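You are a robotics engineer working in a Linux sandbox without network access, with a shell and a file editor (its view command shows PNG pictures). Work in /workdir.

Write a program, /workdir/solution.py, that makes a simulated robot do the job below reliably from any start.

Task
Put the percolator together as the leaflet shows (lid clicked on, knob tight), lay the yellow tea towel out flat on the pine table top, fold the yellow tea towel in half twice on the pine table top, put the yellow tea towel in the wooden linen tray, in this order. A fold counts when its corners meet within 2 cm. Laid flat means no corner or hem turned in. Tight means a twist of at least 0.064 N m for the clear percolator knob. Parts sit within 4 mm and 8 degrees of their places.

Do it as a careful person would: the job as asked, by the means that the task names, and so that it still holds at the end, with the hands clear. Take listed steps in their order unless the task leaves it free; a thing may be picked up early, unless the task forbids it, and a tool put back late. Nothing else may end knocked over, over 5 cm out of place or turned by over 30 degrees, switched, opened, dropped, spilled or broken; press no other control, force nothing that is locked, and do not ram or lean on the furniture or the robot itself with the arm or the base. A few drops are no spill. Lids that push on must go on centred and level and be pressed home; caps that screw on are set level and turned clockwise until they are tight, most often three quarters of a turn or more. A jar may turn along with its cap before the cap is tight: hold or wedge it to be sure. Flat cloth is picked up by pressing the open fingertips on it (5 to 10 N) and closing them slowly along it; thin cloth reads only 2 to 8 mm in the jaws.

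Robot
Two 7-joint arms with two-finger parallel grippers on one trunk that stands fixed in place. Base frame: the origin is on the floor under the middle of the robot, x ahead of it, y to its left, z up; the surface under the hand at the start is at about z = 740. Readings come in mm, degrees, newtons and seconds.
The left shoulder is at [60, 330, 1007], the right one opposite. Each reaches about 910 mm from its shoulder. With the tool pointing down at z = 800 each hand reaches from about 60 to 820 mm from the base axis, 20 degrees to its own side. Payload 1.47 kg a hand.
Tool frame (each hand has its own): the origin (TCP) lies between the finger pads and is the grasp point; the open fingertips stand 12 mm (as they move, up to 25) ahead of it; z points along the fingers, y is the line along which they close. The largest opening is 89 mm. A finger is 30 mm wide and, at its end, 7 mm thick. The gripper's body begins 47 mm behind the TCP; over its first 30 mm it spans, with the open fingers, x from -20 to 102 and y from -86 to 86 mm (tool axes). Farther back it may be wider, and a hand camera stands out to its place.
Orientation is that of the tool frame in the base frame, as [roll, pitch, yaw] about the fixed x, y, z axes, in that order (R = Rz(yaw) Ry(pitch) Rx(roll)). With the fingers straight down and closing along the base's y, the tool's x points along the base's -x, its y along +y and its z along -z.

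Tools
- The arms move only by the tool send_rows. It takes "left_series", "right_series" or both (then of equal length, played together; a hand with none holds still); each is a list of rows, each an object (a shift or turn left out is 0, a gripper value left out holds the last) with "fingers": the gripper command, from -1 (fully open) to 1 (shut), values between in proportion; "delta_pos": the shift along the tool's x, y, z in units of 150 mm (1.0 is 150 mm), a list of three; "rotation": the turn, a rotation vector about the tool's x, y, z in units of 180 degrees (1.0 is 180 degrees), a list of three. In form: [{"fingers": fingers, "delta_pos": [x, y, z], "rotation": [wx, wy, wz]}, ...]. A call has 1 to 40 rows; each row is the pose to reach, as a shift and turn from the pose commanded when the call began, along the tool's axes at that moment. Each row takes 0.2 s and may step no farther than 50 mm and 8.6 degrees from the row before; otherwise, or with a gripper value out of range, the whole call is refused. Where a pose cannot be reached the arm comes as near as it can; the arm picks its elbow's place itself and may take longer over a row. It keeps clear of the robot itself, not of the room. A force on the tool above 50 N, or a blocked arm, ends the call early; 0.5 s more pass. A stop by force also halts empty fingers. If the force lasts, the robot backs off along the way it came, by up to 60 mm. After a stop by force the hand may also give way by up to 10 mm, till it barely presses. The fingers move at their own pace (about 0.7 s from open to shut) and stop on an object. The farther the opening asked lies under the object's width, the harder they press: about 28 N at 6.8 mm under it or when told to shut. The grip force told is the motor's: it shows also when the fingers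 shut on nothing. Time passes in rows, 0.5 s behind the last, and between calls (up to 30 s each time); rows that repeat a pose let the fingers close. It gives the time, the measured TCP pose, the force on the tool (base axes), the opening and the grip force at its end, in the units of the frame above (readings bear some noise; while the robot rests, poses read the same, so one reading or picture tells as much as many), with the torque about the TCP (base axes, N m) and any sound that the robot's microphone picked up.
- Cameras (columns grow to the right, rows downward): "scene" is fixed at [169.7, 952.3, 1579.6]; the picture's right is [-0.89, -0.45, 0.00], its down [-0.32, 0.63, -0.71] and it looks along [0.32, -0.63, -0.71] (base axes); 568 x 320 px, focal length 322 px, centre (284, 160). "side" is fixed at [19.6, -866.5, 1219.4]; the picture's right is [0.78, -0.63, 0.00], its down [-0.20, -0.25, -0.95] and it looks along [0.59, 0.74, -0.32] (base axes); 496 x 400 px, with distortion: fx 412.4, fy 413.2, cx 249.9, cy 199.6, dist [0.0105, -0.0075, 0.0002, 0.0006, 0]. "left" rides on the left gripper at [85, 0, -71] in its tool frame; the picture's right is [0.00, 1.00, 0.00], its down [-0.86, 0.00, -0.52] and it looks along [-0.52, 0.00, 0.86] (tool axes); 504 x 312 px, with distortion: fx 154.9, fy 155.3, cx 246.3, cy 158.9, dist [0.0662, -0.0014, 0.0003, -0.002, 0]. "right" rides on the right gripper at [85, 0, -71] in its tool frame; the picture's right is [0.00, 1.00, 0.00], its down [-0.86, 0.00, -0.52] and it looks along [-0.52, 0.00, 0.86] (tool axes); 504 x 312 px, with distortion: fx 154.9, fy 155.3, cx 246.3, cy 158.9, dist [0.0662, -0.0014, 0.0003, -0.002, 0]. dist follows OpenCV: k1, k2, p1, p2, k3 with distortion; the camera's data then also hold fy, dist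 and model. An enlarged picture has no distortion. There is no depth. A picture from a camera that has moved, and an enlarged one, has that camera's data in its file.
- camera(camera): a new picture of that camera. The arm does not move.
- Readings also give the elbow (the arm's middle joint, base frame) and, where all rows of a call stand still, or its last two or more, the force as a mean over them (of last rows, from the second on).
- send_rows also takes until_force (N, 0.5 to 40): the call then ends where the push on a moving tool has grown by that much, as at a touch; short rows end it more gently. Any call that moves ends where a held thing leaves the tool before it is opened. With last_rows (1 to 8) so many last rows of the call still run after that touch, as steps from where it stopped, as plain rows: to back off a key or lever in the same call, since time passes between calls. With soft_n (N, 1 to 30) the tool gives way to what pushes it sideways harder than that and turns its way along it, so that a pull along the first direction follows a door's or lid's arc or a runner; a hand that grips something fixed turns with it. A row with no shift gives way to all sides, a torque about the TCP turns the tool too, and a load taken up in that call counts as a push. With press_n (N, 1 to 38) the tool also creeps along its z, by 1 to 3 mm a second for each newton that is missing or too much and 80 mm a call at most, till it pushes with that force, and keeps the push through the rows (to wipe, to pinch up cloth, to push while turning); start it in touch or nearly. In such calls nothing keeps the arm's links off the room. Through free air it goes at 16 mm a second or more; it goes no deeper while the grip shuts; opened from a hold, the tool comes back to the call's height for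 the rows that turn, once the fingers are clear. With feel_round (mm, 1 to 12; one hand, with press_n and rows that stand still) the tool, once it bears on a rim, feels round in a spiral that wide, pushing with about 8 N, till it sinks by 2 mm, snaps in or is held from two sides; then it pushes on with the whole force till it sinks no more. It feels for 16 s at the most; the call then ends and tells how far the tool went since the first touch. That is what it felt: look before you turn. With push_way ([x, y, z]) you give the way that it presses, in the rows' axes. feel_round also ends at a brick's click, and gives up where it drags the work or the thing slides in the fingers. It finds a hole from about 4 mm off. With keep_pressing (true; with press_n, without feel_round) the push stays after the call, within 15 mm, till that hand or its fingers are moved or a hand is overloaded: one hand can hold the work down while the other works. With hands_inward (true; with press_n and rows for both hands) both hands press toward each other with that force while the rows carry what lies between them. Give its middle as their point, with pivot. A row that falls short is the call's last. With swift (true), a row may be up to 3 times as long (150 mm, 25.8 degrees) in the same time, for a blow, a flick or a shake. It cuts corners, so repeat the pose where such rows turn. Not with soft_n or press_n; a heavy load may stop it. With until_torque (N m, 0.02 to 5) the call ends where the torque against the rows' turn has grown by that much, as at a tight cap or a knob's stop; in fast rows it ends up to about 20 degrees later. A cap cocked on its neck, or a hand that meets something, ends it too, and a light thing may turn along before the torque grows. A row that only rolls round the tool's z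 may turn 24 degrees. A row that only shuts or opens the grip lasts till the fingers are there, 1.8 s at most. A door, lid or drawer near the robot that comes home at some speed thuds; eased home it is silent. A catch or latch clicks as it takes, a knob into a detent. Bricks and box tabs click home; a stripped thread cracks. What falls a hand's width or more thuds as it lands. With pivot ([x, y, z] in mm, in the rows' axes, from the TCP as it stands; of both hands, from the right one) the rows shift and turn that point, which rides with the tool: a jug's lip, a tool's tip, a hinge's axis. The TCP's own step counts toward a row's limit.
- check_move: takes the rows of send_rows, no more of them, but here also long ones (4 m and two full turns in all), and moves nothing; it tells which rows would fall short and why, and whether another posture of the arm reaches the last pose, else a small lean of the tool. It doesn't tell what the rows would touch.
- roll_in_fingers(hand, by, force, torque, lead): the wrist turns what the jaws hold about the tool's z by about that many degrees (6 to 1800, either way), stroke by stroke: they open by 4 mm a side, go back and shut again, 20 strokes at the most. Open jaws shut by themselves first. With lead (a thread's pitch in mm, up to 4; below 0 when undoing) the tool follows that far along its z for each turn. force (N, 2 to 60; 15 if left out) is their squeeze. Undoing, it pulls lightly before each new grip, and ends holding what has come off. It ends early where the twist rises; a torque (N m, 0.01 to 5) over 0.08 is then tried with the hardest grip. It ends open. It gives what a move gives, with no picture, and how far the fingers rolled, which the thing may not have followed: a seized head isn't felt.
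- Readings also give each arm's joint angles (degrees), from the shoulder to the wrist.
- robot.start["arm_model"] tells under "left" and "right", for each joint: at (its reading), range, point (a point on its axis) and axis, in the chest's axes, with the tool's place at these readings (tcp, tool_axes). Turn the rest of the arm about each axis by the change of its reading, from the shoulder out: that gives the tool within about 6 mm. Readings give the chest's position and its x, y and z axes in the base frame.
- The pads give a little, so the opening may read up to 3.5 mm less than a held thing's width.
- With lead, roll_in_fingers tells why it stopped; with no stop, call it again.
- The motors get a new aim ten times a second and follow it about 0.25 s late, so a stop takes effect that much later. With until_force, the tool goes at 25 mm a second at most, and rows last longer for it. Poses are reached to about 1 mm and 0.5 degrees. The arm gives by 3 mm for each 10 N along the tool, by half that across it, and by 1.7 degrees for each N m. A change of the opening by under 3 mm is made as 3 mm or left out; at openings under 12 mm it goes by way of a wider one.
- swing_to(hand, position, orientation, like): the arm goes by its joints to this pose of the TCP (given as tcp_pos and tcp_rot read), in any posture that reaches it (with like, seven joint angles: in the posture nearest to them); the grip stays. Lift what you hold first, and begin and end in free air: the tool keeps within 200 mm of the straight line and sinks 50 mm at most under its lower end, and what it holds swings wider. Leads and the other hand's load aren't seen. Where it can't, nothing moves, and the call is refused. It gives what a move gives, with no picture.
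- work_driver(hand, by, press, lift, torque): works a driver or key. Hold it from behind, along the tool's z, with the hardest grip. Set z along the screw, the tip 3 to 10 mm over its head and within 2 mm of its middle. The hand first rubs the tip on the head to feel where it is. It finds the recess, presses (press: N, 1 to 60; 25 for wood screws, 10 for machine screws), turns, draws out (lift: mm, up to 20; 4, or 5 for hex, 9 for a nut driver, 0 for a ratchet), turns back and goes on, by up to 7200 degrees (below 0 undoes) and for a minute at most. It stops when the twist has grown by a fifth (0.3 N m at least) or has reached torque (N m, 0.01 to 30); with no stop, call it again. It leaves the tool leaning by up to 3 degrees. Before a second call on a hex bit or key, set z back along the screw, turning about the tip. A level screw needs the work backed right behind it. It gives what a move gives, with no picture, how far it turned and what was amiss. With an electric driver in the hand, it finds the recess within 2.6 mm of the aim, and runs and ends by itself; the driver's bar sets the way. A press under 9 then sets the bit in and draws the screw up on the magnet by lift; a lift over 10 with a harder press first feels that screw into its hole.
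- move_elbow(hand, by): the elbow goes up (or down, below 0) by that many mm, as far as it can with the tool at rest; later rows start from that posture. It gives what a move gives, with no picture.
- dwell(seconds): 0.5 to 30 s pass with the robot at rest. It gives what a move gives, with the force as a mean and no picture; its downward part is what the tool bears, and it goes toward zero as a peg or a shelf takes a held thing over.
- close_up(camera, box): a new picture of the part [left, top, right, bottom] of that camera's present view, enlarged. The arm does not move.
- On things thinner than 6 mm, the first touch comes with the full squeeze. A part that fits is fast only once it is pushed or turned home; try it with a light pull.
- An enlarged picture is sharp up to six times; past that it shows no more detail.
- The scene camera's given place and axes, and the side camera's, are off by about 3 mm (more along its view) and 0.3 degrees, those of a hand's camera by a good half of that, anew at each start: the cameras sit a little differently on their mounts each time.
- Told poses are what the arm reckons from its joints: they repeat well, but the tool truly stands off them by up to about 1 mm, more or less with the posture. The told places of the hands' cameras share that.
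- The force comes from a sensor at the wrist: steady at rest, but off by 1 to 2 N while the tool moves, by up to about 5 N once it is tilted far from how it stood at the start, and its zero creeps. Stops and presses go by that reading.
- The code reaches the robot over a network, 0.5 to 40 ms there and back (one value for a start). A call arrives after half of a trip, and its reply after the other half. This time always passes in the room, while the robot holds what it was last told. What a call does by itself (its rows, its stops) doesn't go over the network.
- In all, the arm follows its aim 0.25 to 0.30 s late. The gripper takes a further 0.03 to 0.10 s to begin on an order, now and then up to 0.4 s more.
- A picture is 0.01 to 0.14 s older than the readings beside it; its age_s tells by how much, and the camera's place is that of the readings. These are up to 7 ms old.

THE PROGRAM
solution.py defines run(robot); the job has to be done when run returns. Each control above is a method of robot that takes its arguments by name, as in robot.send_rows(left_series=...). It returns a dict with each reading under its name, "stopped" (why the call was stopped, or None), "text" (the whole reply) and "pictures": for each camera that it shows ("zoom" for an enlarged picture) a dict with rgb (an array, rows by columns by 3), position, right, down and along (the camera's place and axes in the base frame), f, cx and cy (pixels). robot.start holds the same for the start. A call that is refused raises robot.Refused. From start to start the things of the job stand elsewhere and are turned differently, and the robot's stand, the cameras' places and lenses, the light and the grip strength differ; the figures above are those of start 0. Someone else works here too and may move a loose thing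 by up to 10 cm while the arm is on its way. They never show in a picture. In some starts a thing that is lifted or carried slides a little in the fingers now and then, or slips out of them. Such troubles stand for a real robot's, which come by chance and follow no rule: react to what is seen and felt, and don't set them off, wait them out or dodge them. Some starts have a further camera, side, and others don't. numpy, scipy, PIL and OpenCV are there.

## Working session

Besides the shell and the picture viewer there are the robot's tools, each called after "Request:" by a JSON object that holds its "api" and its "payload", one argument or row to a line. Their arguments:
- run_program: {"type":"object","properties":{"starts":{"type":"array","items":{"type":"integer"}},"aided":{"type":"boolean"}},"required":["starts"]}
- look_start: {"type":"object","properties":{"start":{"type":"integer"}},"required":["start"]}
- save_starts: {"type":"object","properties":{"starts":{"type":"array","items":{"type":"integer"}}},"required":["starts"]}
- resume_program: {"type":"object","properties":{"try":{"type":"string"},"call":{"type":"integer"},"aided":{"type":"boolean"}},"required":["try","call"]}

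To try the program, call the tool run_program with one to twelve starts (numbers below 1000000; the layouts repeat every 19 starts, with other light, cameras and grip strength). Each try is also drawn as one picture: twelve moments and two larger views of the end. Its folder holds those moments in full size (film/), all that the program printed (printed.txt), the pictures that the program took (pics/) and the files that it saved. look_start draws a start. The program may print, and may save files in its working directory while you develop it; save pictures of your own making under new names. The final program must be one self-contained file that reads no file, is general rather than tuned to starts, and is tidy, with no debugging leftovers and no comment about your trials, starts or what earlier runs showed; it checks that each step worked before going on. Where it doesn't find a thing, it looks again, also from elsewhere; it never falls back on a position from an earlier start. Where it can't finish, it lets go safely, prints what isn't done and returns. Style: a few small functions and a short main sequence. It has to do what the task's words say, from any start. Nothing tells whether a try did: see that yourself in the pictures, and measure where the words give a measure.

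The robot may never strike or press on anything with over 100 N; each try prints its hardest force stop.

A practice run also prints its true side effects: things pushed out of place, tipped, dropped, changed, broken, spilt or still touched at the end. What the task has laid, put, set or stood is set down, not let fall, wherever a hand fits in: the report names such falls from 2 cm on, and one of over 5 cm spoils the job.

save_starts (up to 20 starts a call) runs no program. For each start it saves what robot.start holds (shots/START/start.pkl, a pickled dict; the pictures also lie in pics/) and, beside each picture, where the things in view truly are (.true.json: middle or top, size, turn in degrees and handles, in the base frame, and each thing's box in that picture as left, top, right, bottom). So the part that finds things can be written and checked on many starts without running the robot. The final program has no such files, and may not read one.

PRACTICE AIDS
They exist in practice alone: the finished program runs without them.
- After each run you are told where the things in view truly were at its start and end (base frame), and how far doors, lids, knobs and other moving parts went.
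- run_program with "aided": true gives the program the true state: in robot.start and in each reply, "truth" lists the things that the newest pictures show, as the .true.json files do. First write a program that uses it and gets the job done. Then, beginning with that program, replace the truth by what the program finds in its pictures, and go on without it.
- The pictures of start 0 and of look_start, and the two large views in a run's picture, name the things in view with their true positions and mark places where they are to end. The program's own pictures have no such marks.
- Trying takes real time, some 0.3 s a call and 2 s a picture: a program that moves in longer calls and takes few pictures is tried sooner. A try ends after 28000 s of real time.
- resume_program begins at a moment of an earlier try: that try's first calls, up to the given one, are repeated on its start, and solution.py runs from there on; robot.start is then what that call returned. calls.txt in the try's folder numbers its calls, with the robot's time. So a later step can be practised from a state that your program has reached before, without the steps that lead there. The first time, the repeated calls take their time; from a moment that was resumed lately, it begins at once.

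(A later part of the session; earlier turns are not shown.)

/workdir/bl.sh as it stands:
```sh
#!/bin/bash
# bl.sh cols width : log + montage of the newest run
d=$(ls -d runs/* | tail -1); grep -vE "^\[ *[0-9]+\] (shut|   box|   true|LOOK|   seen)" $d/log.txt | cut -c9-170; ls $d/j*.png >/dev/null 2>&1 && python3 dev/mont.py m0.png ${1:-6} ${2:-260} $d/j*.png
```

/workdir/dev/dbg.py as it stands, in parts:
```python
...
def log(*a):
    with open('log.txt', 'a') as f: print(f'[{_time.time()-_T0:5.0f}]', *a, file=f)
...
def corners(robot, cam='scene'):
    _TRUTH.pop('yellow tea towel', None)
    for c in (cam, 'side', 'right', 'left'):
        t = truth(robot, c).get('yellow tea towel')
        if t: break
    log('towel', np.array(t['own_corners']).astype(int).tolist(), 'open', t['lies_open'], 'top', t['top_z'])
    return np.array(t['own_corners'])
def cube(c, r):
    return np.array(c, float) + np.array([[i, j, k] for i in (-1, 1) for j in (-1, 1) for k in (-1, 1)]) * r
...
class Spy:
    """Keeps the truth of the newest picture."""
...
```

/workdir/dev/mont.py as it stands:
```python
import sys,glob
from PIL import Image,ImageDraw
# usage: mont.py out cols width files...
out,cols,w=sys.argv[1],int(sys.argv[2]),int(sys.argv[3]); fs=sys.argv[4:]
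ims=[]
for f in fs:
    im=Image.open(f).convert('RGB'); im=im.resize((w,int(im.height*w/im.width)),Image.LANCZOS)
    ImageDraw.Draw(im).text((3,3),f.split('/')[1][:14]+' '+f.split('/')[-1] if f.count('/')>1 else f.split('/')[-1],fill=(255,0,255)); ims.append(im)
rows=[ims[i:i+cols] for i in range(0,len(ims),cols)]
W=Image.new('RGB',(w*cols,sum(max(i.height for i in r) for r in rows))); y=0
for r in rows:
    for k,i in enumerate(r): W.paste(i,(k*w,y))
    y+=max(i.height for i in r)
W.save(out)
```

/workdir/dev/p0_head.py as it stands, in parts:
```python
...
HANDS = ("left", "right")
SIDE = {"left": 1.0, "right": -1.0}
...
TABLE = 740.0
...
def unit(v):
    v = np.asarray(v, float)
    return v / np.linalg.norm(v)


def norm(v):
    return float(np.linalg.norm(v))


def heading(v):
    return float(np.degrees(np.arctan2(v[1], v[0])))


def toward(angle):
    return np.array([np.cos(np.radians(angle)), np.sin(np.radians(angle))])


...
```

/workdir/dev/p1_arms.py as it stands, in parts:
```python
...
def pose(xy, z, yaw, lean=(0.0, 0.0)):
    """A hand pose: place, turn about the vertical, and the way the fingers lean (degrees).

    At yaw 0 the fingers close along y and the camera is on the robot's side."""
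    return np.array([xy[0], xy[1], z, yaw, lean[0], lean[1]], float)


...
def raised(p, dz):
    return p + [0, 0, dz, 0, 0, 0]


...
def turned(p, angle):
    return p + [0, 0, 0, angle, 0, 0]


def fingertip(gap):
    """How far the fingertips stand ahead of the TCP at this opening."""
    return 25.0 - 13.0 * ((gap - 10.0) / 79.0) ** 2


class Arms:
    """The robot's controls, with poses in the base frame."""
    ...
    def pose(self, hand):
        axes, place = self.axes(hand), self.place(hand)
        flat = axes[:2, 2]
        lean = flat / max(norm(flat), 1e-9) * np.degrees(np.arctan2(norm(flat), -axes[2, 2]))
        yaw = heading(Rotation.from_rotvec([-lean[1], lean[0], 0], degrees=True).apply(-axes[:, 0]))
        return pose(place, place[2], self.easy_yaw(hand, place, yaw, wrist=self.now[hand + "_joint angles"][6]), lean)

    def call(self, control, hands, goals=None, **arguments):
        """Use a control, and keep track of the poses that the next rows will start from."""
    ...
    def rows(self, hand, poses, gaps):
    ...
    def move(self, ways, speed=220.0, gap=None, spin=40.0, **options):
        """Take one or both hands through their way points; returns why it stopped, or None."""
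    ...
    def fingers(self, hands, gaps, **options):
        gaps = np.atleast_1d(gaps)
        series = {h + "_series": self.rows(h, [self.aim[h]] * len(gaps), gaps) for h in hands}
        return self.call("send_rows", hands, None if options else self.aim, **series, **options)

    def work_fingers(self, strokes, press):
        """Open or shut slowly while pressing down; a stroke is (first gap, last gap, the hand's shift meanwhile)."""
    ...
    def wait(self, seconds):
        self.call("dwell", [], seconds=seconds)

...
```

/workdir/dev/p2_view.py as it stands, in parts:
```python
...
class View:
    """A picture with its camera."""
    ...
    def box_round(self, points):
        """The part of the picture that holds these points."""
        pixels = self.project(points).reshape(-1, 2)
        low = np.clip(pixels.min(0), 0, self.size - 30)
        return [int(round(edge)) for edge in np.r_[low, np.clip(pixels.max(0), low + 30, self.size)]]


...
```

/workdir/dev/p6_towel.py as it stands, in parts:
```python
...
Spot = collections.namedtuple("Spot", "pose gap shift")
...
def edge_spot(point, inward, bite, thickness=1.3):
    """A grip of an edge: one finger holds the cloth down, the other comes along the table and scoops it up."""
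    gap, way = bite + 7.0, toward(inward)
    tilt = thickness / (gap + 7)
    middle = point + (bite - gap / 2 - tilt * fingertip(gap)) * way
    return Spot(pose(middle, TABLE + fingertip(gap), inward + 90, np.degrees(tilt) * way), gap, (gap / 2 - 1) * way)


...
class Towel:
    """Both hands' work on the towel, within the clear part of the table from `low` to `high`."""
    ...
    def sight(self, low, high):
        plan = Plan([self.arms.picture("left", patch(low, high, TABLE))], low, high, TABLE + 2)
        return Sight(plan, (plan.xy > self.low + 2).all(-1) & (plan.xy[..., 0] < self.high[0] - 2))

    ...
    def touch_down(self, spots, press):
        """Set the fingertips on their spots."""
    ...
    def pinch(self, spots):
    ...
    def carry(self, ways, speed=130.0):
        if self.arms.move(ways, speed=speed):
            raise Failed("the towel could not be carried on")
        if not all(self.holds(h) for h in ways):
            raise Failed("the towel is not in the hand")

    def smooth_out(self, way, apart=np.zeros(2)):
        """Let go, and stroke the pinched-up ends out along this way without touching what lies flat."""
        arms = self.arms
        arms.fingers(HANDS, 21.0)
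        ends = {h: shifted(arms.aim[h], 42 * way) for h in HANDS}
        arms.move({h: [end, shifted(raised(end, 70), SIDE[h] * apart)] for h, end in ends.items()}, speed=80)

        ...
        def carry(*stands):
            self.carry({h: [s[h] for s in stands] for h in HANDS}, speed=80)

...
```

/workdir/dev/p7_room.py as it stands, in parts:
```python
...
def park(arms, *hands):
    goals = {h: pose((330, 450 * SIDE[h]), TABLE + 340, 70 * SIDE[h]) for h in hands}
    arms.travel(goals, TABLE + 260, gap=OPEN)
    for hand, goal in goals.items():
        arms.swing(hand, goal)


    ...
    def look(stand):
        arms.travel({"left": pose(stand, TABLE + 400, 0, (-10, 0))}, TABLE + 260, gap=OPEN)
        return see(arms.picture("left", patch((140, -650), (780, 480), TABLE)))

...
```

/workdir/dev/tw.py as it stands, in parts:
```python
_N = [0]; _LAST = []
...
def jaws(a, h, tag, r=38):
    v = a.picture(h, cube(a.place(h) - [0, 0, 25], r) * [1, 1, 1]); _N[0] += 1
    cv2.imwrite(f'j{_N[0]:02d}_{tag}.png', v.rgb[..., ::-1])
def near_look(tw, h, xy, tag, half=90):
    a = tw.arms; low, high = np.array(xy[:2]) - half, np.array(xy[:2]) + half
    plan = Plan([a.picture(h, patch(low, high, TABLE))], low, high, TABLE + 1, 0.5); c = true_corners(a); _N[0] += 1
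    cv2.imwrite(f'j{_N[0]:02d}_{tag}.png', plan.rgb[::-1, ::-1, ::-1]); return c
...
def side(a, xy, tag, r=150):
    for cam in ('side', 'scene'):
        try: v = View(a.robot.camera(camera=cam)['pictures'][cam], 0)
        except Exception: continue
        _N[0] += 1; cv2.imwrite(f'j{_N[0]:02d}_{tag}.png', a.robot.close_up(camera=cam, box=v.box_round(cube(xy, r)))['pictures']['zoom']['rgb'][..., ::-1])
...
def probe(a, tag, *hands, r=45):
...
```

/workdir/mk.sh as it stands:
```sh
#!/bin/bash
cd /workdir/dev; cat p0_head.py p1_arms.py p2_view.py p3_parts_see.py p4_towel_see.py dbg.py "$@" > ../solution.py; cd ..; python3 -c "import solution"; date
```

```bash
cd /workdir && cat dev/e24.py && cat dev/p4_towel_see.py | sed -n 1,140p
```

```text
BITE = 38.0
def drape(self, sight):
    a = self.arms
    near_left, near_right, far_right, far_left = sight.corners
    left, right = (near_left + far_left) / 2, (near_right + far_right) / 2
    across = unit(right - left)
    spots = {h: self.facing(h, level_spot(p + 17 * SIDE[h] * across, heading(across), 48.0), heading(across * SIDE[h])) for h, p in (("left", left), ("right", right))}
    self.pinch(spots); probe(a, 'lift', *HANDS)
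    width = norm(a.place("left") - a.place("right")) - 2
    self.carry({h: raised(a.aim[h], 170) for h in HANDS}, speed=100); probe(a, 'hang'); side(a, np.r_[(left + right) / 2, 850], 'hang', 220)
    edge, end = self.low[0], 310 + 150
    self.carry_abreast((edge - 15, 215, width, -22), (edge - 15, 135, width, -22)); probe(a, 'edge')
    self.carry_abreast((edge + 90, 90, width), (end - 40, 45, width), (end, 33, width)); probe(a, 'laid', *HANDS)
    self.smooth_out(toward(0)); probe(a, 'up')
def run(robot):
    a = Arms(Spy(robot)); a.camera_shift['left'] = np.array([-2., -0.8, 1.8]); tw = Towel(a, (214, -458), (632, 132))
    drape(tw, tw.look()); park(a, 'right'); S = tw.look(); log(S.corners.ravel()); near_look(tw, 'left', S.corners.mean(0), 'strip', 240)
# ---------------------------------------------------------------- seeing the towel

LONG, SHORT = 435.0, 340.0
Tip = collections.namedtuple("Tip", "point inward angle")


def local_mean(values, where, reach):
    """The mean of the values round each cell, over the marked cells alone."""
    where = where.astype(np.float32)
    total, weight = 1e-6 * np.median(values[where > 0]), 1e-6
    for width, share in ((reach, 1.0), (3 * reach, 0.01)):
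        total = total + share * cv2.GaussianBlur(values * where, (0, 0), width)
        weight = weight + share * cv2.GaussianBlur(where, (0, 0), width)
    return total / weight


def sharpness(lab, wood):
    """How much the colour changes at each cell, measured against the grain of the wood."""
    slopes = np.dstack(np.gradient(lab, axis=(0, 1)))
    for _ in range(3):
        spread = np.cov(slopes[wood].T) + 0.008 * np.eye(6)
        sharp = np.sqrt(np.einsum("...i,ij,...j", slopes, np.linalg.inv(spread), slopes, optimize=True))
        wood = wood & (sharp < 4.5)
    return sharp


def towel_mask(plan, allowed):
    """Where the plan shows the towel: what lies round its yellow squares and is walled off from the wood."""
    lab = lab_of(plan.rgb)
    light, red, yellow = np.moveaxis(lab, -1, 0)
    usable = morph(plan.seen & allowed, cv2.MORPH_ERODE, 1)
    woody = usable & (red > np.percentile(red[usable], 80))
    red0, yellow0 = np.median(red[woody]), np.median(yellow[woody])
    gold = usable & (yellow > yellow0 + max(11.0, 0.4 * (np.percentile(yellow[usable], 99.7) - yellow0)))
    gold = morph(gold & (red < 0.3 * yellow), cv2.MORPH_OPEN, 2)
    far = ndimage.distance_transform_edt(~gold)
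    bare = usable & (far > 30) & (yellow > 0.4 * yellow0) & (red > 0.4 * red0)
    if not gold.any() or bare.sum() < 500:
        return gold
    walls = morph(sharpness(lab, bare) > 6.0, cv2.MORPH_CLOSE, 1)
    rooms, _ = ndimage.label(~walls & usable & ~gold)
    wood = np.isin(rooms, rooms[(bare & (far > 38) | (far > 65)) & (rooms > 0)])
    light0, red0, yellow0 = (local_mean(c, wood & (yellow > 0.3 * yellow0), 8) for c in (light, red, yellow))
    shade = (light < light0 - 2) & (red * yellow0 > (red0 + 1) * yellow)
    mask = morph(usable & (far < 65) & ~wood & ~shade & (red > -0.3 * yellow - 6), cv2.MORPH_OPEN, 2)
    mask = largest(morph(ndimage.binary_fill_holes(morph(mask, cv2.MORPH_CLOSE, 3)), cv2.MORPH_OPEN, 3), gold)
    return morph(morph(mask, cv2.MORPH_CLOSE, 11), cv2.MORPH_ERODE, 1)


def tips_of(outline, arm=32):
    """The outline's pointed places."""
    back, ahead = np.roll(outline, arm, 0) - outline, np.roll(outline, -arm, 0) - outline
    angle = (np.degrees(np.arctan2(back[:, 1], back[:, 0]) - np.arctan2(ahead[:, 1], ahead[:, 0]))) % 360
    tips = []
    for i in np.flatnonzero((angle == ndimage.minimum_filter1d(angle, arm + 1, mode="wrap")) & (angle < 140)):
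        sides = [outline[(i + way * np.arange(7, arm + 12)) % len(outline)] for way in (1, -1)]
        ways = [unit(s[len(s) // 2:].mean(0) - s[:len(s) // 2].mean(0)) for s in sides]
        point, opening = outline[i], (heading(ways[1]) - heading(ways[0])) % 360
        if 50 < opening < 130:
            run = np.linalg.solve(np.c_[ways[0], -ways[1]], sides[1].mean(0) - sides[0].mean(0))
            meeting = sides[0].mean(0) + run[0] * ways[0]
            point = meeting if norm(meeting - point) < 9 else point
        tips.append(Tip(point, heading(ways[0]) + opening / 2, opening))
    return tips


def corners_of(outline):
    """Where the outline's four sides meet: near left, near right, far right, far left."""
    box = cv2.boxPoints(cv2.minAreaRect(outline.astype(np.float32)))
    box = box[np.argsort([(heading(p - box.mean(0)) - 90) % 360 for p in box])]
    lines = []
    for a, b in zip(box, np.roll(box, -1, 0)):
        along, inward = ((outline - a) @ toward(heading(b - a) + turn) for turn in (0, 90))
        side = outline[(np.abs(along / norm(b - a) - 0.5) < 0.38) & (inward < 35)]
        if len(side) < 30:
            return box
        dx, dy, x, y = cv2.fitLine(side.astype(np.float32), cv2.DIST_HUBER, 0, 0.01, 0.01).ravel()
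        lines.append([-dy, dx, dx * y - dy * x])
    pairs = np.stack([np.roll(lines, 1, 0), lines], 1)
    return np.linalg.solve(pairs[..., :2], pairs[..., 2:])[..., 0]


class Sight:
    """The towel as it lies: its outline, its tips, and the way its checks run."""

    def __init__(self, plan, allowed):
        self.plan, self.mask = plan, towel_mask(plan, allowed)
        if self.mask.sum() < 3000:
            raise Failed("the towel was not found")
        self.outline = plan.outline(self.mask)
        self.corners = corners_of(self.outline)
        self.missing = np.linalg.norm(self.outline[:, None] - self.corners, axis=2).min(0)
        inside = allowed & plan.seen
        inside[[0, -1]] = inside[:, [0, -1]] = False
        inside = morph(inside, cv2.MORPH_ERODE, 4)
        self.tips = [tip for tip in tips_of(self.outline) if self.at(inside, tip.point)]
        down, across = np.gradient(lab_of(plan.rgb, 1.5)[..., 2])
        slope = (down + 1j * across) * morph(self.mask, cv2.MORPH_ERODE, 4)
        fourfold = slope ** 4 / (np.abs(slope) ** 2 + 1e-9)
        fourfold = ndimage.gaussian_filter(fourfold.real, 9) + 1j * ndimage.gaussian_filter(fourfold.imag, 9)
        self.grain = self.mask * fourfold / (np.abs(fourfold) + 1e-12)

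    def at(self, field, points):
        cells = np.clip(np.rint(points - self.plan.low).astype(int), 0, np.array(field.shape) - 1)
        return field[cells[..., 0], cells[..., 1]]

    def with_grain(self, points, direction):
        """1 where the checks at these points run along this direction, -1 where they run aslant."""
        return float(np.mean(self.at(self.grain, points) * np.exp(-4j * np.radians(direction))).real)

    def squareness(self, tip):
        """How much a tip looks like one of the towel's own corners, up to 1."""
        return self.with_grain(tip.point + 28 * toward(tip.inward), tip.inward + 45) - abs(tip.angle - 90) / 45

    def is_box(self, width, depth, slack):
        """Whether it lies square before the robot with this size, nothing missing and nothing sticking out."""
        sides = np.roll(self.corners, -1, 0) - self.corners
        sizes = np.linalg.norm(sides, axis=1) - [width, depth, width, depth]
        askew = max(abs(wrap(heading(side), 90.0)) for side in sides)
        shape = self.corners.astype(np.float32)
        stray = max(abs(cv2.pointPolygonTest(shape, point.tolist(), True)) for point in self.outline[::3])
        missing = self.missing.max()
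        log('   box', width, depth, 'sizes', sizes, 'askew', round(askew), 'stray', round(stray, 1), 'missing', round(missing, 1)) if np.abs(sizes).max() < 50 else 0  #DBG
        return max(np.abs(sizes).max(), stray, missing) < slack and askew < 15

    def long_hems(self):
        """Pairs of tips that a long hem on top seems to join: (score, left tip, right tip, way into the cloth)."""
        found = []
        for a, b in itertools.permutations(self.tips, 2):
            run = b.point - a.point
            if run[1] < 0 and 350 < norm(run) < 460:
                normal = toward(heading(run) + 90)
                normal *= np.sign(normal @ (toward(a.inward) + toward(b.inward)))
                strip = a.point + np.linspace(0.12, 0.88, 30)[:, None] * run + 24 * normal
                ends = sum(max(0.0, self.squareness(tip)) for tip in (a, b))
                found.append((self.with_grain(strip, heading(run)) - abs(norm(run) - LONG) / 400 + 0.1 * ends,
                              a, b, heading(normal)))
        return sorted(found, key=lambda hem: -hem[0])
```

```bash
cd /workdir && cat > dev/e37.py <<'E'
BITE = 38.0; GAP = 48.0
def pair(centre, height, angle, span, tilt=0.0, spin=0.0):
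    u = toward(angle)
    return {h: pose(centre + SIDE[h] * u * span / 2, TABLE + height, angle - (h == 'right') * 180 + SIDE[h] * spin, (tilt, 0)) for h in HANDS}
def go(self, *stands, speed=110):
    self.carry({h: [s[h] for s in stands] for h in HANDS}, speed=speed)
def side(a, xy, tag, r):
    v = View(a.robot.camera(camera='side')['pictures']['side'], 0)
    _N[0] += 1; cv2.imwrite(f'j{_N[0]:02d}_{tag}.png', a.robot.close_up(camera='side', box=v.box_round(cube(xy, r)))['pictures']['zoom']['rgb'][..., ::-1])
def drape(self, sight):
    a = self.arms
    near_left, near_right, far_right, far_left = sight.corners
    left, right = (near_left + far_left) / 2, (near_right + far_right) / 2
    centre, span, angle = (left + right) / 2, norm(left - right) - 38, heading(left - right)
    self.pinch({h: Spot(p, GAP, np.zeros(2)) for h, p in pair(centre, fingertip(GAP), angle, span).items()}); probe(a, 'lift')
    span -= 2; edge, y = self.low[0], min(self.high[1] - 245, -40)
    go(self, pair(centre, 215, angle, span), pair(np.array([edge - 30, y]), 215, 90, span, -22)); a.wait(1)
    go(self, pair(np.array([edge - 30, y]), 145, 90, span, -22), speed=80)
    end = 480
    go(self, *[pair(np.array([x, y]), z, 90, span) for x, z in ((edge + 90, 95), (end - 40, 48), (end, 31))]); probe(a, 'laid')
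    m1 = a.aim['left'][:2].copy(); c = np.array([end, y]); R = span / 2
    a.fingers(['left'], 24); a.move({'left': raised(a.aim['left'], 40)}, speed=60); park(a, 'left')
    way = [pose(c + np.sqrt(R * R - (z - 31) ** 2) * toward(-90 - k), TABLE + z, -90 - k) for k, z in ((12, 62), (35, 90), (62, 105), (90, 110), (118, 105), (145, 90), (168, 66))]
    self.carry({'right': way[:4]}, speed=100); side(a, np.r_[c - [80, 0], 770], 'mid', 170)
    self.carry({'right': way[4:6]}, speed=100); side(a, np.r_[c + [-80, 100], 770], 'mid2', 140)
    self.carry({'right': way[6:] + [pose(m1 + [3, 0], TABLE + 50, -270), pose(m1 + [3, 0], TABLE + 37, -270)]}, speed=90); probe(a, 'set', 'right')
    a.fingers(['right'], 24); a.move({'right': raised(a.aim['right'], 40)}, speed=60); jaws(a, 'right', 'up', 60); park(a, 'right'); probe(a, 'free'); a.wait(15); probe(a, 'waited'); side(a, np.r_[c + [-80, 110], 750], 'q', 110)
    log('M', m1, c)
def by_creases(self, sight, bite=44.0, thick=4.0):
    a = self.arms
    _, _, c, m = sight.corners; u = unit(m - c); inward = heading(u) + 90
    points = {'left': m - 18 * u, 'right': c + 26 * u}
    spots = {h: edge_spot(p, inward, bite, thick) for h, p in points.items()}
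    spots['right'] = spots['right']._replace(pose=turned(spots['right'].pose, -540))
    self.touch_down(spots, 7); probe(a, 'down', *HANDS, r=55)
    a.work_fingers({h: (s.gap, 0.0, s.shift) for h, s in spots.items()}, 7)
    self.carry({h: raised(a.aim[h], 20) for h in HANDS}, speed=60); probe(a, 'lift', *HANDS)
    centre, span, angle = (a.aim['left'][:2] + a.aim['right'][:2]) / 2, norm(a.aim['left'][:2] - a.aim['right'][:2]), heading(u)
    edge, y = self.low[0], centre[1]
    def at(x, z, tilt=0.0, angle=90.0): return pair(np.array([x, y]), z, angle, span, tilt, 180)
    go(self, at(centre[0] - 40, 120, 0, angle), at(centre[0] - 100, 200), at(edge - 25, 200, -22)); a.wait(1); probe(a, 'hang'); side(a, np.r_[edge - 25, y, 860], 'hang', 120)
    go(self, at(edge - 25, 140, -22), at(edge + 90, 95), at(400, 50), at(440, 35), speed=90); probe(a, 'laid')
    self.smooth_out(toward(0)); park(a, 'left', 'right'); side(a, np.r_[400, y, 750], 'q', 110)
def run(robot):
    a = Arms(Spy(robot)); a.camera_shift['left'] = np.array([-2., -0.8, 1.8]); tw = Towel(a, (214, -458), (632, 132))
    S = tw.look(); park(a, 'left'); drape(tw, S)
    for k in range(3):
        S = tw.look(); log(S.corners.ravel()); near_look(tw, 'left', S.corners.mean(0), 'quarter', 150); probe(a, 'LIES'); park(a, 'left')
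        if k < 2: by_creases(tw, S)
E
./mk.sh p6_towel.py p7_room.py tw.py e37.py; ls runs | tail -3
```

```text
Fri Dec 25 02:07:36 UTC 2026
059_start6
060_start6
061_start6
```

Request:
{"api": "resume_program", "payload": {
  "try": "047_start6",
  "call": 141,
  "aided": true
}}

```text
start 6: the program crashed; ended at 426 s after 112 calls; force stops 0; side effects: linen box was pushed out of place; perk stem is still touched; check towel is still touched; picture: runs/062_start6/film.png
truly, at the start (base frame, mm): percolator pot middle [581.0, 331.0, 802.0], turned 137.0 degrees; pump stem middle [401.0, 176.0, 808.0], turned -89.0 degrees; grounds basket middle [397.0, 269.0, 764.0], turned -89.0 degrees; spreader plate middle [291.0, 190.0, 750.0], turned -89.0 degrees; percolator lid middle [294.0, 315.0, 756.0], turned -89.0 degrees; clear percolator knob middle [400.0, 358.0, 758.0], turned -89.0 degrees; yellow tea towel middle [452.0, -98.0, 767.0], its own corners [[369.0, -162.0, 741.0], [423.0, -44.0, 741.0], [389.0, -29.0, 741.0], [539.0, -188.0, 741.0]], 20% lying open; pine table top top [620.0, -52.0, 740.0], turned 90.0 degrees; linen box top [396.0, -347.0, 746.0], turned -86.0 degrees; draining tray middle [343.0, 265.0, 746.0], turned -89.0 degrees; percolator leaflet middle [687.0, -55.0, 873.0], turned -92.0 degrees; wooden linen tray middle [396.0, -347.0, 762.0], turned -86.0 degrees
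truly, at the end (base frame, mm): percolator pot middle [581.0, 331.0, 802.0], turned 137.0 degrees; pump stem middle [399.0, 176.0, 809.0], turned -92.0 degrees; grounds basket middle [397.0, 269.0, 764.0], turned -89.0 degrees; spreader plate middle [291.0, 190.0, 750.0], turned -89.0 degrees; percolator lid middle [294.0, 315.0, 756.0], turned -89.0 degrees; clear percolator knob middle [400.0, 358.0, 758.0], turned -89.0 degrees; yellow tea towel middle [374.0, -47.0, 753.0], its own corners [[280.0, 85.0, 742.0], [383.0, 2.0, 741.0], [376.0, 2.0, 741.0], [288.0, 60.0, 743.0]], 26% lying open; pine table top top [620.0, -52.0, 740.0], turned 90.0 degrees; linen box top [392.0, -571.0, 746.0], turned -90.0 degrees; draining tray middle [343.0, 265.0, 746.0], turned -89.0 degrees; percolator leaflet middle [726.0, -52.0, 873.0], turned -90.0 degrees
Traceback (most recent call last):
  File "solution.py", line 1172, in run
    if k < 2: by_creases(tw, S)
              ~~~~~~~~~~^^^^^^^
  File "solution.py", line 1160, in by_creases
    self.carry({h: raised(a.aim[h], 20) for h in HANDS}, speed=60); probe(a, 'lift', *HANDS)
    ~~~~~~~~~~^^^^^^^^^^^^^^^^^^^^^^^^^^^^^^^^^^^^^^^^^^^^^^^^^^^^
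  File "solution.py", line 670, in carry
    raise Failed("the towel is not in the hand")
<run_path>.Failed: the towel is not in the hand
```

```bash
cd /workdir && ./bl.sh 6 260
```

```text
P lift    282,-365,741  282,63,741    575,77,748    575,-353,741  |
P laid    329,-334,747  331,94,743    330,106,741   331,-331,744  |
P set     352,123,744   331,100,743   330,106,741   338,100,746   | r 485,86,779 g2.3 F4 T-0.06,0.07
P free    352,123,744   330,100,743   330,106,741   338,100,746   |
P waited  352,123,744   330,100,743   330,106,741   338,100,746   |
M [480.1  86.3] [ 480. -113.]
[ 325.4  144.8  326.1  -98.8  491.1 -116.5  515.9  102.8]
P LIES    352,123,744   330,100,743   330,106,741   338,100,746   |
P down    353,123,744   331,100,743   330,106,741   339,100,746   | l 497,86,764 g50.8 F6 T0.01,0.28 r 477,-88,765 g51.6 F7 T-0.12,0.24
P lift    333,111,744   312,85,743    311,91,741    324,89,746    | l 472,89,785 g2.9 F0 T-0.06,0.06 r 453,-85,785 g2.3 F-1 T-0.07,0.04
P hang    186,106,764   296,-3,741    291,-2,741    169,78,770    |
P laid    290,105,742   379,4,741     371,3,741     294,81,743    |
[ 287.9   96.6  307.5 -150.7  478.4 -146.1  455.8  111. ]
P LIES    289,95,742    385,2,741     377,1,741     294,70,743    |
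P down    289,90,742    384,1,741     377,1,741     295,65,743    | l 441,90,764 g51.2 F6 T-0.02,-0.08 r 460,-121,764 g51.2 F6 T-0.06,-0.04
```

View /workdir/m0.png

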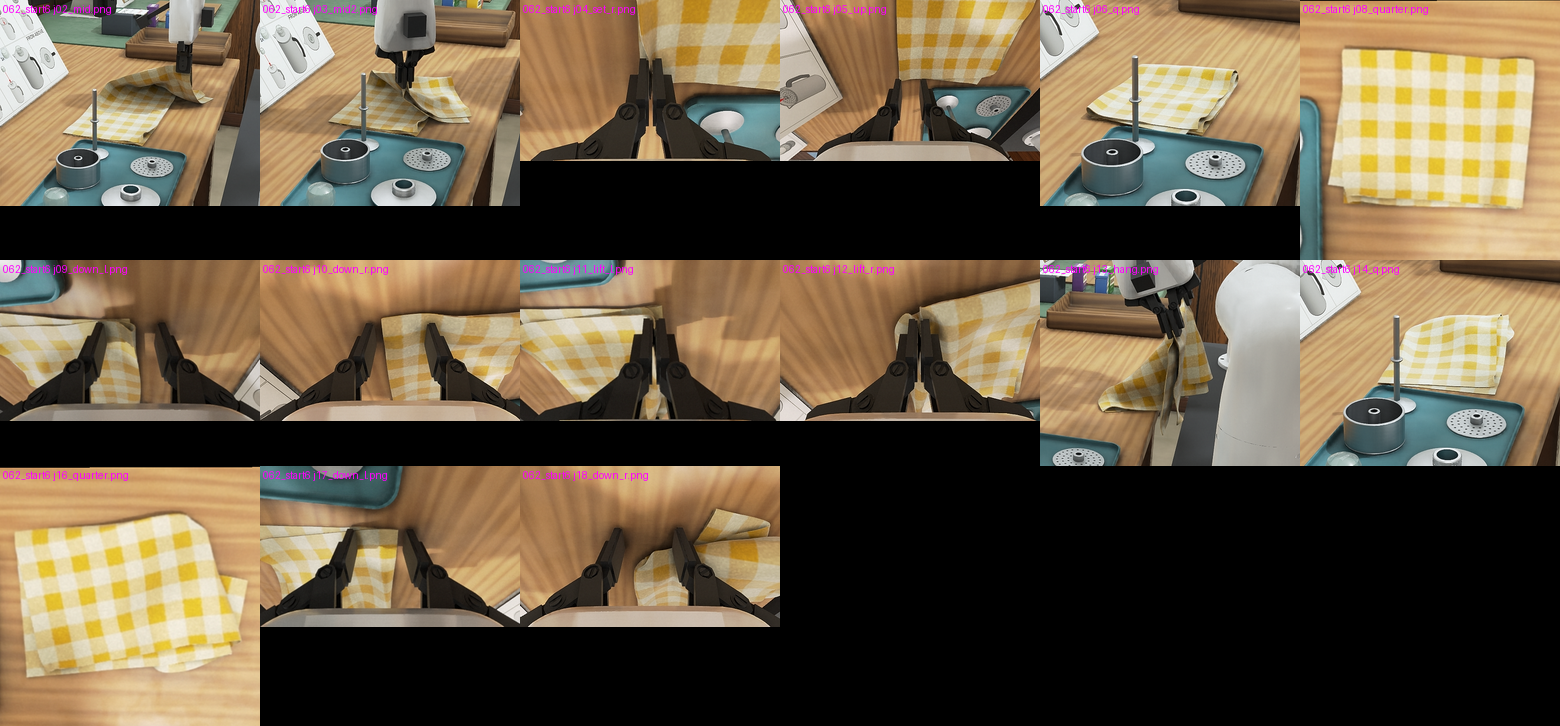

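```bash
cd /workdir; d=runs/062_start6; python3 dev/mont.py m0.png 4 400 $d/j02* $d/j03* $d/j06* $d/j08*; grep -n "" $d/calls.txt | sed -n '140,260p' | cut -c1-60 | awk 'NR%1==0' | tr '\n' ';' | cut -c1-2500
```

```text
140:140 266.0 s swing_to;141:141 269.5 s send_rows;142:142 270.5 s dwell;143:143 271.8 s send_rows;144:144 271.8 s camera;145:145 271.9 s close_up;146:146 272.4 s camera;147:147 272.4 s close_up;148:148 276.2 s send_rows;149:149 277.0 s swing_to;150:150 280.5 s send_rows;151:151 281.6 s send_rows;152:152 282.8 s send_rows;153:153 283.9 s send_rows;154:154 286.6 s send_rows;155:155 287.9 s send_rows;156:156 291.6 s send_rows;157:157 292.7 s send_rows;158:158 292.8 s camera;159:159 297.5 s send_rows;160:160 299.0 s dwell;161:161 300.7 s send_rows;162:162 304.4 s send_rows;163:163 304.4 s camera;164:164 305.4 s send_rows;165:165 306.9 s send_rows;166:166 310.8 s send_rows;167:167 311.9 s swing_to;168:168 316.2 s send_rows;169:169 316.2 s camera;170:170 316.2 s close_up;171:171 319.0 s send_rows;172:172 319.0 s camera;173:173 319.0 s close_up;174:174 321.5 s send_rows;175:175 321.5 s camera;176:176 321.6 s camera;177:177 321.6 s close_up;178:178 323.3 s send_rows;179:179 324.9 s send_rows;180:180 324.9 s camera;181:181 324.9 s close_up;182:182 332.0 s send_rows;183:183 333.0 s swing_to;184:184 333.0 s camera;185:185 348.5 s dwell;186:186 348.5 s camera;187:187 348.5 s camera;188:188 348.5 s close_up;189:189 352.0 s send_rows;190:190 352.1 s camera;191:191 352.1 s close_up;192:192 352.4 s camera;193:193 352.4 s close_up;194:194 352.6 s camera;195:195 352.6 s close_up;196:196 352.7 s camera;197:197 356.2 s send_rows;198:198 356.9 s swing_to;199:199 363.9 s send_rows;200:200 365.4 s send_rows;201:201 366.6 s send_rows;202:202 367.7 s send_rows;203:203 370.2 s send_rows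;204:204 371.5 s send_rows;205:205 371.5 s camera;206:206 371.5 s camera;207:207 371.6 s close_up;208:208 371.6 s camera;209:209 371.6 s close_up;210:210 374.9 s send_rows;211:211 376.1 s send_rows;212:212 376.1 s camera;213:213 376.1 s camera;214:214 376.1 s close_up;215:215 376.1 s camera;216:216 376.1 s close_up;217:217 380.3 s send_rows;218:218 381.8 s dwell;219:219 381.8 s camera;220:220 381.8 s camera;221:221 381.8 s close_up;222:222 386.6 s send_rows;223:223 386.6 s camera;224:224 387.5 s send_rows;225:225 389.8 s send_rows;226:226 396.8 s send_rows;227:227 397.7 s swing_to;228:228 398.4 s swing_to;229:229 398.4 s camera;230:230 398.4 s close_up;231:231 402.0 s send_rows;232:232 402.0 s camera;233:233 402.0 s close_up;234:234 402.4 s camera;235:235 402.4 s close_up;236:236 402.6 s camera;237:237 402.6 s close_up;238:238 402.7 s camera;239:239 406.2 s send_rows;240:240 406.9 s swing_to;241:241
```

View /workdir/m0.png

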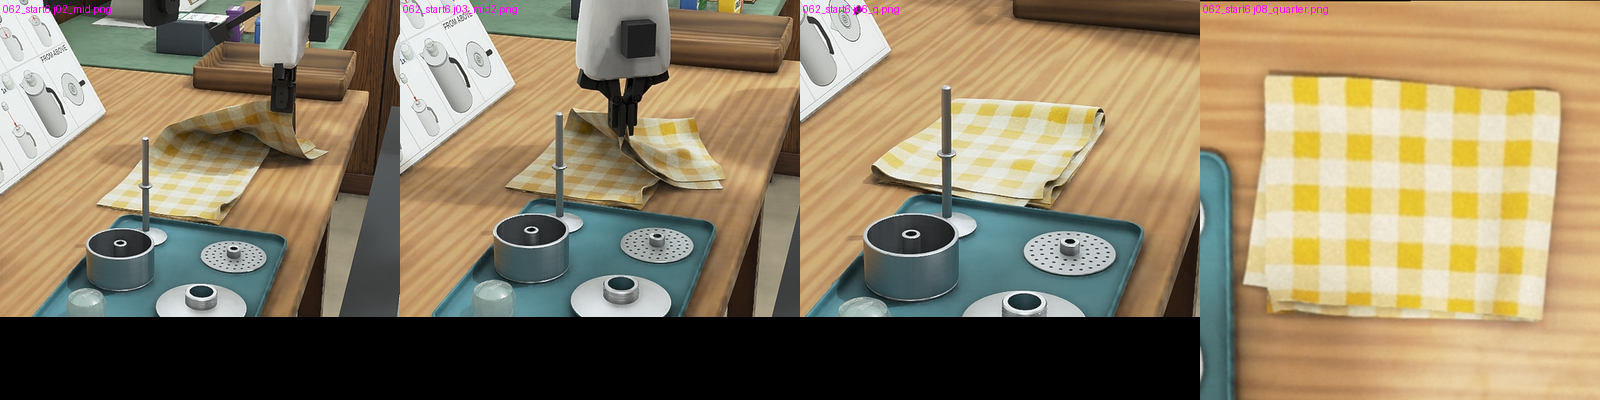

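```bash
cd /workdir && python3 - <<'E'
s=open('dev/e37.py').read()
s=s[:s.index('def run(robot)')]
s=s.replace("bite=44.0, thick=4.0","bite=54.0, thick=4.0")
s+='''def finish(self):
    a = self.arms; m1 = np.array([480.1, 86.3]); c = np.array([480., -113]); R = 199.3
    way = [pose(c + np.sqrt(R * R - (z - 31) ** 2) * toward(-90 - k), TABLE + z, -90 - k) for k, z in ((168, 66),)]
    self.carry({'right': way + [pose(m1 + [-11, -3], TABLE + 50, -270), pose(m1 + [-11, -3], TABLE + 37, -270)]}, speed=90); probe(a, 'set')
    a.fingers(['right'], 24); a.move({'right': raised(a.aim['right'], 40)}, speed=60); park(a, 'right'); side(a, np.r_[c + [-80, 110], 750], 'q', 110)
def run(robot):
    a = Arms(Spy(robot)); a.camera_shift['left'] = np.array([-2., -0.8, 1.8]); tw = Towel(a, (214, -458), (632, 132))
    finish(tw)
    for k in range(3):
        S = tw.look(); log(S.corners.ravel()); near_look(tw, 'left', S.corners.mean(0), 'quarter', 150); probe(a, 'LIES'); park(a, 'left')
        if k < 2:
            try: by_creases(tw, S)
            except Failed as e: log(e); return
'''
open('dev/e38.py','w').write(s)
E
./mk.sh p6_towel.py p7_room.py tw.py e38.py
```

```text
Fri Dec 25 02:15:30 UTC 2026
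```

Request:
{"api": "resume_program", "payload": {
  "try": "062_start6",
  "call": 171,
  "aided": true
}}

```text
start 6: the program ran to its end; ended at 444 s after 103 calls; force stops 0; side effects: linen box was pushed out of place; picture: runs/063_start6/film.png
truly, at the start (base frame, mm): percolator pot middle [581.0, 331.0, 802.0], turned 137.0 degrees; pump stem middle [401.0, 176.0, 808.0], turned -89.0 degrees; grounds basket middle [397.0, 269.0, 764.0], turned -89.0 degrees; spreader plate middle [291.0, 190.0, 750.0], turned -89.0 degrees; percolator lid middle [294.0, 315.0, 756.0], turned -89.0 degrees; clear percolator knob middle [400.0, 358.0, 758.0], turned -89.0 degrees; yellow tea towel middle [452.0, -98.0, 767.0], its own corners [[369.0, -162.0, 741.0], [423.0, -44.0, 741.0], [389.0, -29.0, 741.0], [539.0, -188.0, 741.0]], 20% lying open; pine table top top [620.0, -52.0, 740.0], turned 90.0 degrees; linen box top [396.0, -347.0, 746.0], turned -86.0 degrees; draining tray middle [343.0, 265.0, 746.0], turned -89.0 degrees; percolator leaflet middle [687.0, -55.0, 873.0], turned -92.0 degrees; wooden linen tray middle [396.0, -347.0, 762.0], turned -86.0 degrees
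truly, at the end (base frame, mm): percolator pot middle [581.0, 331.0, 802.0], turned 137.0 degrees; pump stem middle [495.0, 160.0, 756.0], turned -101.0 degrees; grounds basket middle [397.0, 269.0, 764.0], turned -89.0 degrees; spreader plate middle [291.0, 190.0, 750.0], turned -89.0 degrees; percolator lid middle [294.0, 315.0, 756.0], turned -89.0 degrees; clear percolator knob middle [400.0, 358.0, 758.0], turned -89.0 degrees; yellow tea towel middle [402.0, -44.0, 750.0], its own corners [[326.0, 75.0, 742.0], [318.0, 24.0, 765.0], [251.0, -53.0, 741.0], [331.0, 49.0, 743.0]], 33% lying open; pine table top top [620.0, -52.0, 740.0], turned 90.0 degrees; linen box top [392.0, -571.0, 746.0], turned -90.0 degrees; wooden linen tray middle [392.0, -571.0, 762.0], turned -90.0 degrees; draining tray middle [343.0, 265.0, 746.0], turned -89.0 degrees; swivel spout middle [650.0, 505.0, 792.0], turned -90.0 degrees; nylon bearing ring middle [555.0, 605.0, 744.0], turned -90.0 degrees
```

```bash
cd /workdir && ./bl.sh 6 260
```

```text
P set     333,112,749   328,103,743   328,106,741   321,87,748    |
[ 316.3  116.2  328.8 -109.8  493.9 -111.4  494.5  107.8]
P LIES    333,112,749   328,103,743   328,106,741   321,87,748    |
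P down    333,111,749   328,103,743   328,106,741   321,87,749    | l 473,89,763 g61.2 F7 T0.01,0.29 r 472,-85,764 g61.6 F7 T-0.12,0.30
P lift    334,117,749   329,108,743   328,110,741   328,96,750    | l 443,89,788 g4.4 F0 T-0.03,0.04 r 443,-84,785 g4.8 F0 T-0.04,0.05
P hang    152,116,803   174,102,792   184,72,750    155,91,803    |
P laid    333,123,746   326,112,741   287,84,741    331,98,750    |
[ 310.9  103.5  366.4 -138.7  525.2 -121.8  536.8  101.2]
P LIES    364,103,746   358,91,741    322,60,741    363,77,749    |
P down    364,102,746   358,91,741    322,60,741    363,76,749    | l 514,84,763 g61.6 F8 T-0.10,0.33 r 505,-94,762 g62.0 F8 T-0.11,0.09
P lift    364,101,748   357,90,741    320,58,741    361,75,749    | l 485,85,785 g2.3 F0 T-0.01,0.00 r 475,-92,784 g11.2 F-0 T-0.04,0.04
P hang    163,90,784    192,1,716     182,-47,692   163,65,789    |
P laid    312,91,742    300,37,761    222,-33,741   313,65,743    |
[ 214.7   65.1  321.1 -190.5  511.7 -123.2  493.8   93.8]
P LIES    326,75,742    318,24,765    251,-53,741   331,49,743    |
```

View /workdir/m0.png

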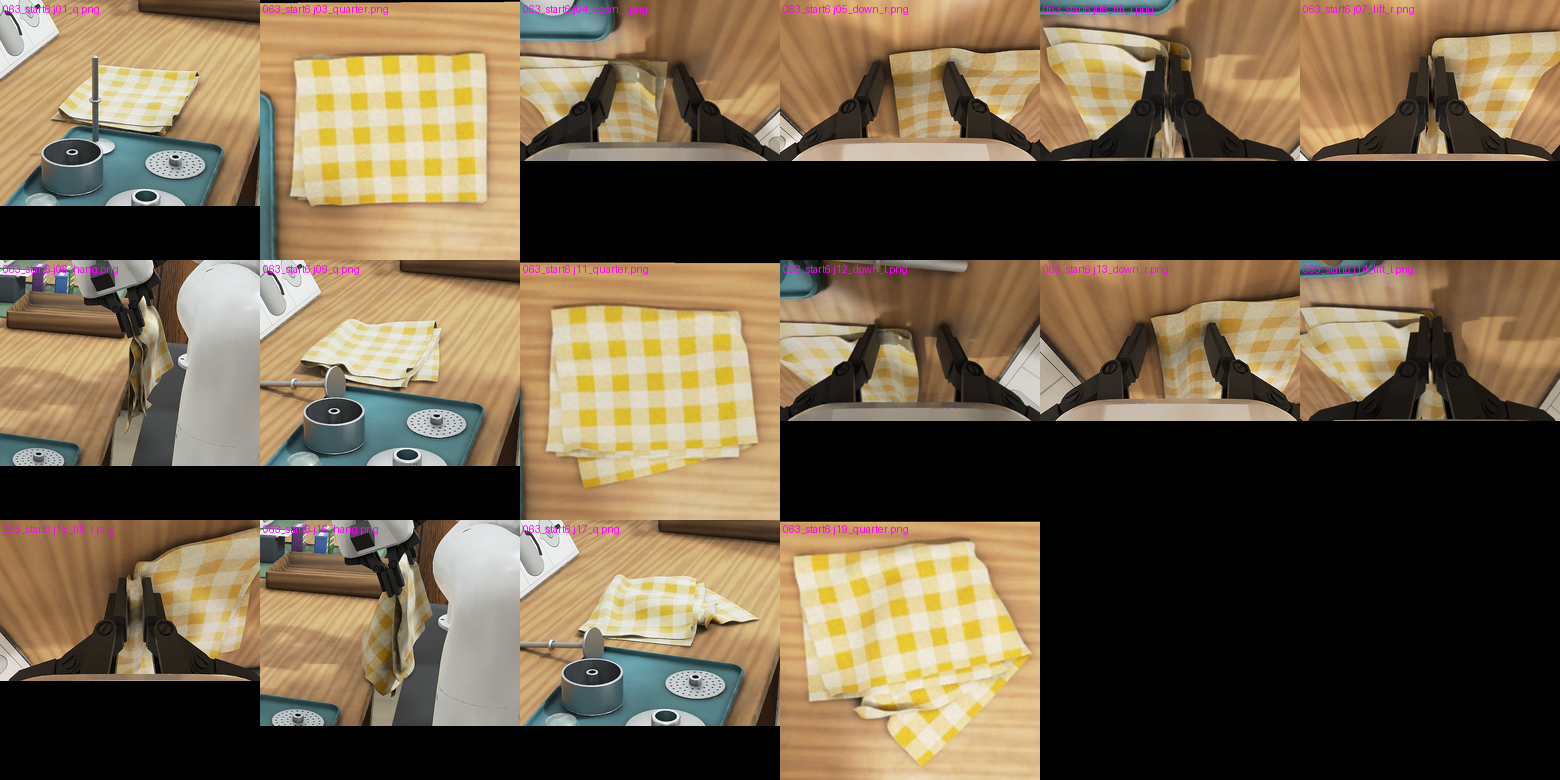

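```bash
cd /workdir; sed -n '170,200p' runs/063_start6/calls.txt | tr '\n' ';'
python3 - <<'E'
s=open('/workdir/dev/e37.py').read()
s=s[:s.index('def by_creases')]
s+='''def scoop_pose(point, inward, yaw, gap, thick, most=18.0):
    """The inner finger's tip rests on the stack at this point, the outer one's on the table."""
    tilt = min(np.arcsin(min(1.0, thick / (gap + 7))), np.radians(most)); way = toward(inward); f = fingertip(gap)
    return pose(point - (f * np.sin(tilt) + gap / 2 * np.cos(tilt)) * way, TABLE + f * np.cos(tilt) + (gap / 2 + 7) * np.sin(tilt), yaw, np.degrees(tilt) * way)
def by_creases(self, sight, bite=50.0, thick=8.0, press=10):
    a = self.arms
    _, _, c, m = sight.corners; u = unit(m - c); inward = heading(u) + 90; way = toward(inward)
    points = {'left': m - 24 * u + bite * way, 'right': c + 26 * u + bite * way}; yaws = {'left': inward + 90, 'right': inward - 450}
    g0 = bite + 8
    spots = {h: Spot(scoop_pose(points[h], inward, yaws[h], g0, thick), g0, np.zeros(2)) for h in HANDS}
    self.touch_down(spots, press); probe(a, 'down', *HANDS, r=55)
    gaps = np.r_[np.linspace(g0, 14, 12)]
    for part in (gaps[:7], np.r_[gaps[6:], 5, 5, 5]):
        series = {}
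        for h in HANDS:
            ps = np.array([scoop_pose(points[h], inward, yaws[h], g, thick) for g in np.r_[part[1:], part[-1]]])
            ps[:, 2] += a.aim[h][2] - scoop_pose(points[h], inward, yaws[h], part[0], thick)[2] - 0.3 * np.array([fingertip(g) - fingertip(part[0]) for g in np.r_[part[1:], part[-1]]])
            series[h + '_series'] = a.rows(h, ps, np.where(part < 13, 0, part))
        a.call('send_rows', HANDS, **series, press_n=press); probe(a, 'shut', *HANDS)
    self.carry({h: raised(a.aim[h], 20) for h in HANDS}, speed=60); probe(a, 'lift', *HANDS)
    centre, span, angle = (a.aim['left'][:2] + a.aim['right'][:2]) / 2, norm(a.aim['left'][:2] - a.aim['right'][:2]), heading(u)
    edge, y = self.low[0], centre[1] - 20
    def at(x, z, tilt=0.0, angle=90.0): return pair(np.array([x, y]), z, angle, span, tilt, 180)
    go(self, at(centre[0] - 40, 120, 0, angle), at(centre[0] - 100, 200), at(edge - 25, 200, -22)); a.wait(1); probe(a, 'hang'); side(a, np.r_[edge - 25, y, 860], 'hang', 120)
    go(self, at(edge - 25, 140, -22), at(edge + 90, 95), at(420, 50), at(460, 35), speed=90); probe(a, 'laid')
    self.smooth_out(toward(0)); a.move({h: raised(a.aim[h], 150) for h in HANDS}); park(a, 'left', 'right'); side(a, np.r_[400, y, 750], 'q', 110)
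def run(robot):
    a = Arms(Spy(robot)); a.camera_shift['left'] = np.array([-2., -0.8, 1.8]); tw = Towel(a, (214, -458), (632, 132))
    for k in range(3):
        S = tw.look(); log(S.corners.ravel()); near_look(tw, 'left', S.corners.mean(0), 'quarter', 150) if k else 0; probe(a, 'LIES'); park(a, 'left')
        if k < 2:
            try: by_creases(tw, S)
            except Failed as e: log(e); return
'''
open('/workdir/dev/e39.py','w').write(s)
E
./mk.sh p6_towel.py p7_room.py tw.py e39.py
```

```text
170 316.2 s close_up;171 319.0 s send_rows;172 320.0 s dwell;173 322.3 s send_rows;174 322.3 s camera;175 323.2 s send_rows;176 324.8 s send_rows;177 331.9 s send_rows;178 332.8 s swing_to;179 332.8 s camera;180 332.8 s close_up;181 336.4 s send_rows;182 336.4 s camera;183 336.4 s close_up;184 336.9 s camera;185 336.9 s close_up;186 337.0 s camera;187 337.0 s close_up;188 337.1 s camera;189 340.7 s send_rows;190 341.4 s swing_to;191 348.2 s send_rows;192 349.5 s send_rows;193 350.4 s send_rows;194 351.5 s send_rows;195 354.2 s send_rows;196 355.6 s send_rows;197 355.6 s camera;198 355.6 s camera;199 355.6 s close_up;200 355.6 s camera;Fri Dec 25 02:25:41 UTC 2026
```

Request:
{"api": "resume_program", "payload": {
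  "try": "063_start6",
  "call": 178,
  "aided": true
}}

```text
start 6: the program ran to its end; ended at 460 s after 117 calls; force stops 0; side effects: linen box was pushed out of place; picture: runs/064_start6/film.png
truly, at the start (base frame, mm): percolator pot middle [581.0, 331.0, 802.0], turned 137.0 degrees; pump stem middle [401.0, 176.0, 808.0], turned -89.0 degrees; grounds basket middle [397.0, 269.0, 764.0], turned -89.0 degrees; spreader plate middle [291.0, 190.0, 750.0], turned -89.0 degrees; percolator lid middle [294.0, 315.0, 756.0], turned -89.0 degrees; clear percolator knob middle [400.0, 358.0, 758.0], turned -89.0 degrees; yellow tea towel middle [452.0, -98.0, 767.0], its own corners [[369.0, -162.0, 741.0], [423.0, -44.0, 741.0], [389.0, -29.0, 741.0], [539.0, -188.0, 741.0]], 20% lying open; pine table top top [620.0, -52.0, 740.0], turned 90.0 degrees; linen box top [396.0, -347.0, 746.0], turned -86.0 degrees; draining tray middle [343.0, 265.0, 746.0], turned -89.0 degrees; percolator leaflet middle [687.0, -55.0, 873.0], turned -92.0 degrees; wooden linen tray middle [396.0, -347.0, 762.0], turned -86.0 degrees
truly, at the end (base frame, mm): percolator pot middle [581.0, 331.0, 802.0], turned 137.0 degrees; pump stem middle [401.0, 176.0, 808.0], turned -89.0 degrees; grounds basket middle [397.0, 269.0, 764.0], turned -89.0 degrees; spreader plate middle [291.0, 190.0, 750.0], turned -89.0 degrees; percolator lid middle [294.0, 315.0, 756.0], turned -89.0 degrees; clear percolator knob middle [400.0, 358.0, 758.0], turned -89.0 degrees; yellow tea towel middle [422.0, -77.0, 749.0], its own corners [[331.0, 22.0, 753.0], [337.0, -8.0, 759.0], [289.0, -37.0, 741.0], [351.0, 22.0, 743.0]], 28% lying open; pine table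 top top [620.0, -52.0, 740.0], turned 90.0 degrees; linen box top [392.0, -571.0, 746.0], turned -90.0 degrees; wooden linen tray middle [392.0, -571.0, 762.0], turned -90.0 degrees; draining tray middle [343.0, 265.0, 746.0], turned -89.0 degrees; nylon bearing ring middle [555.0, 605.0, 744.0], turned -90.0 degrees; swivel spout middle [650.0, 505.0, 792.0], turned -90.0 degrees
```

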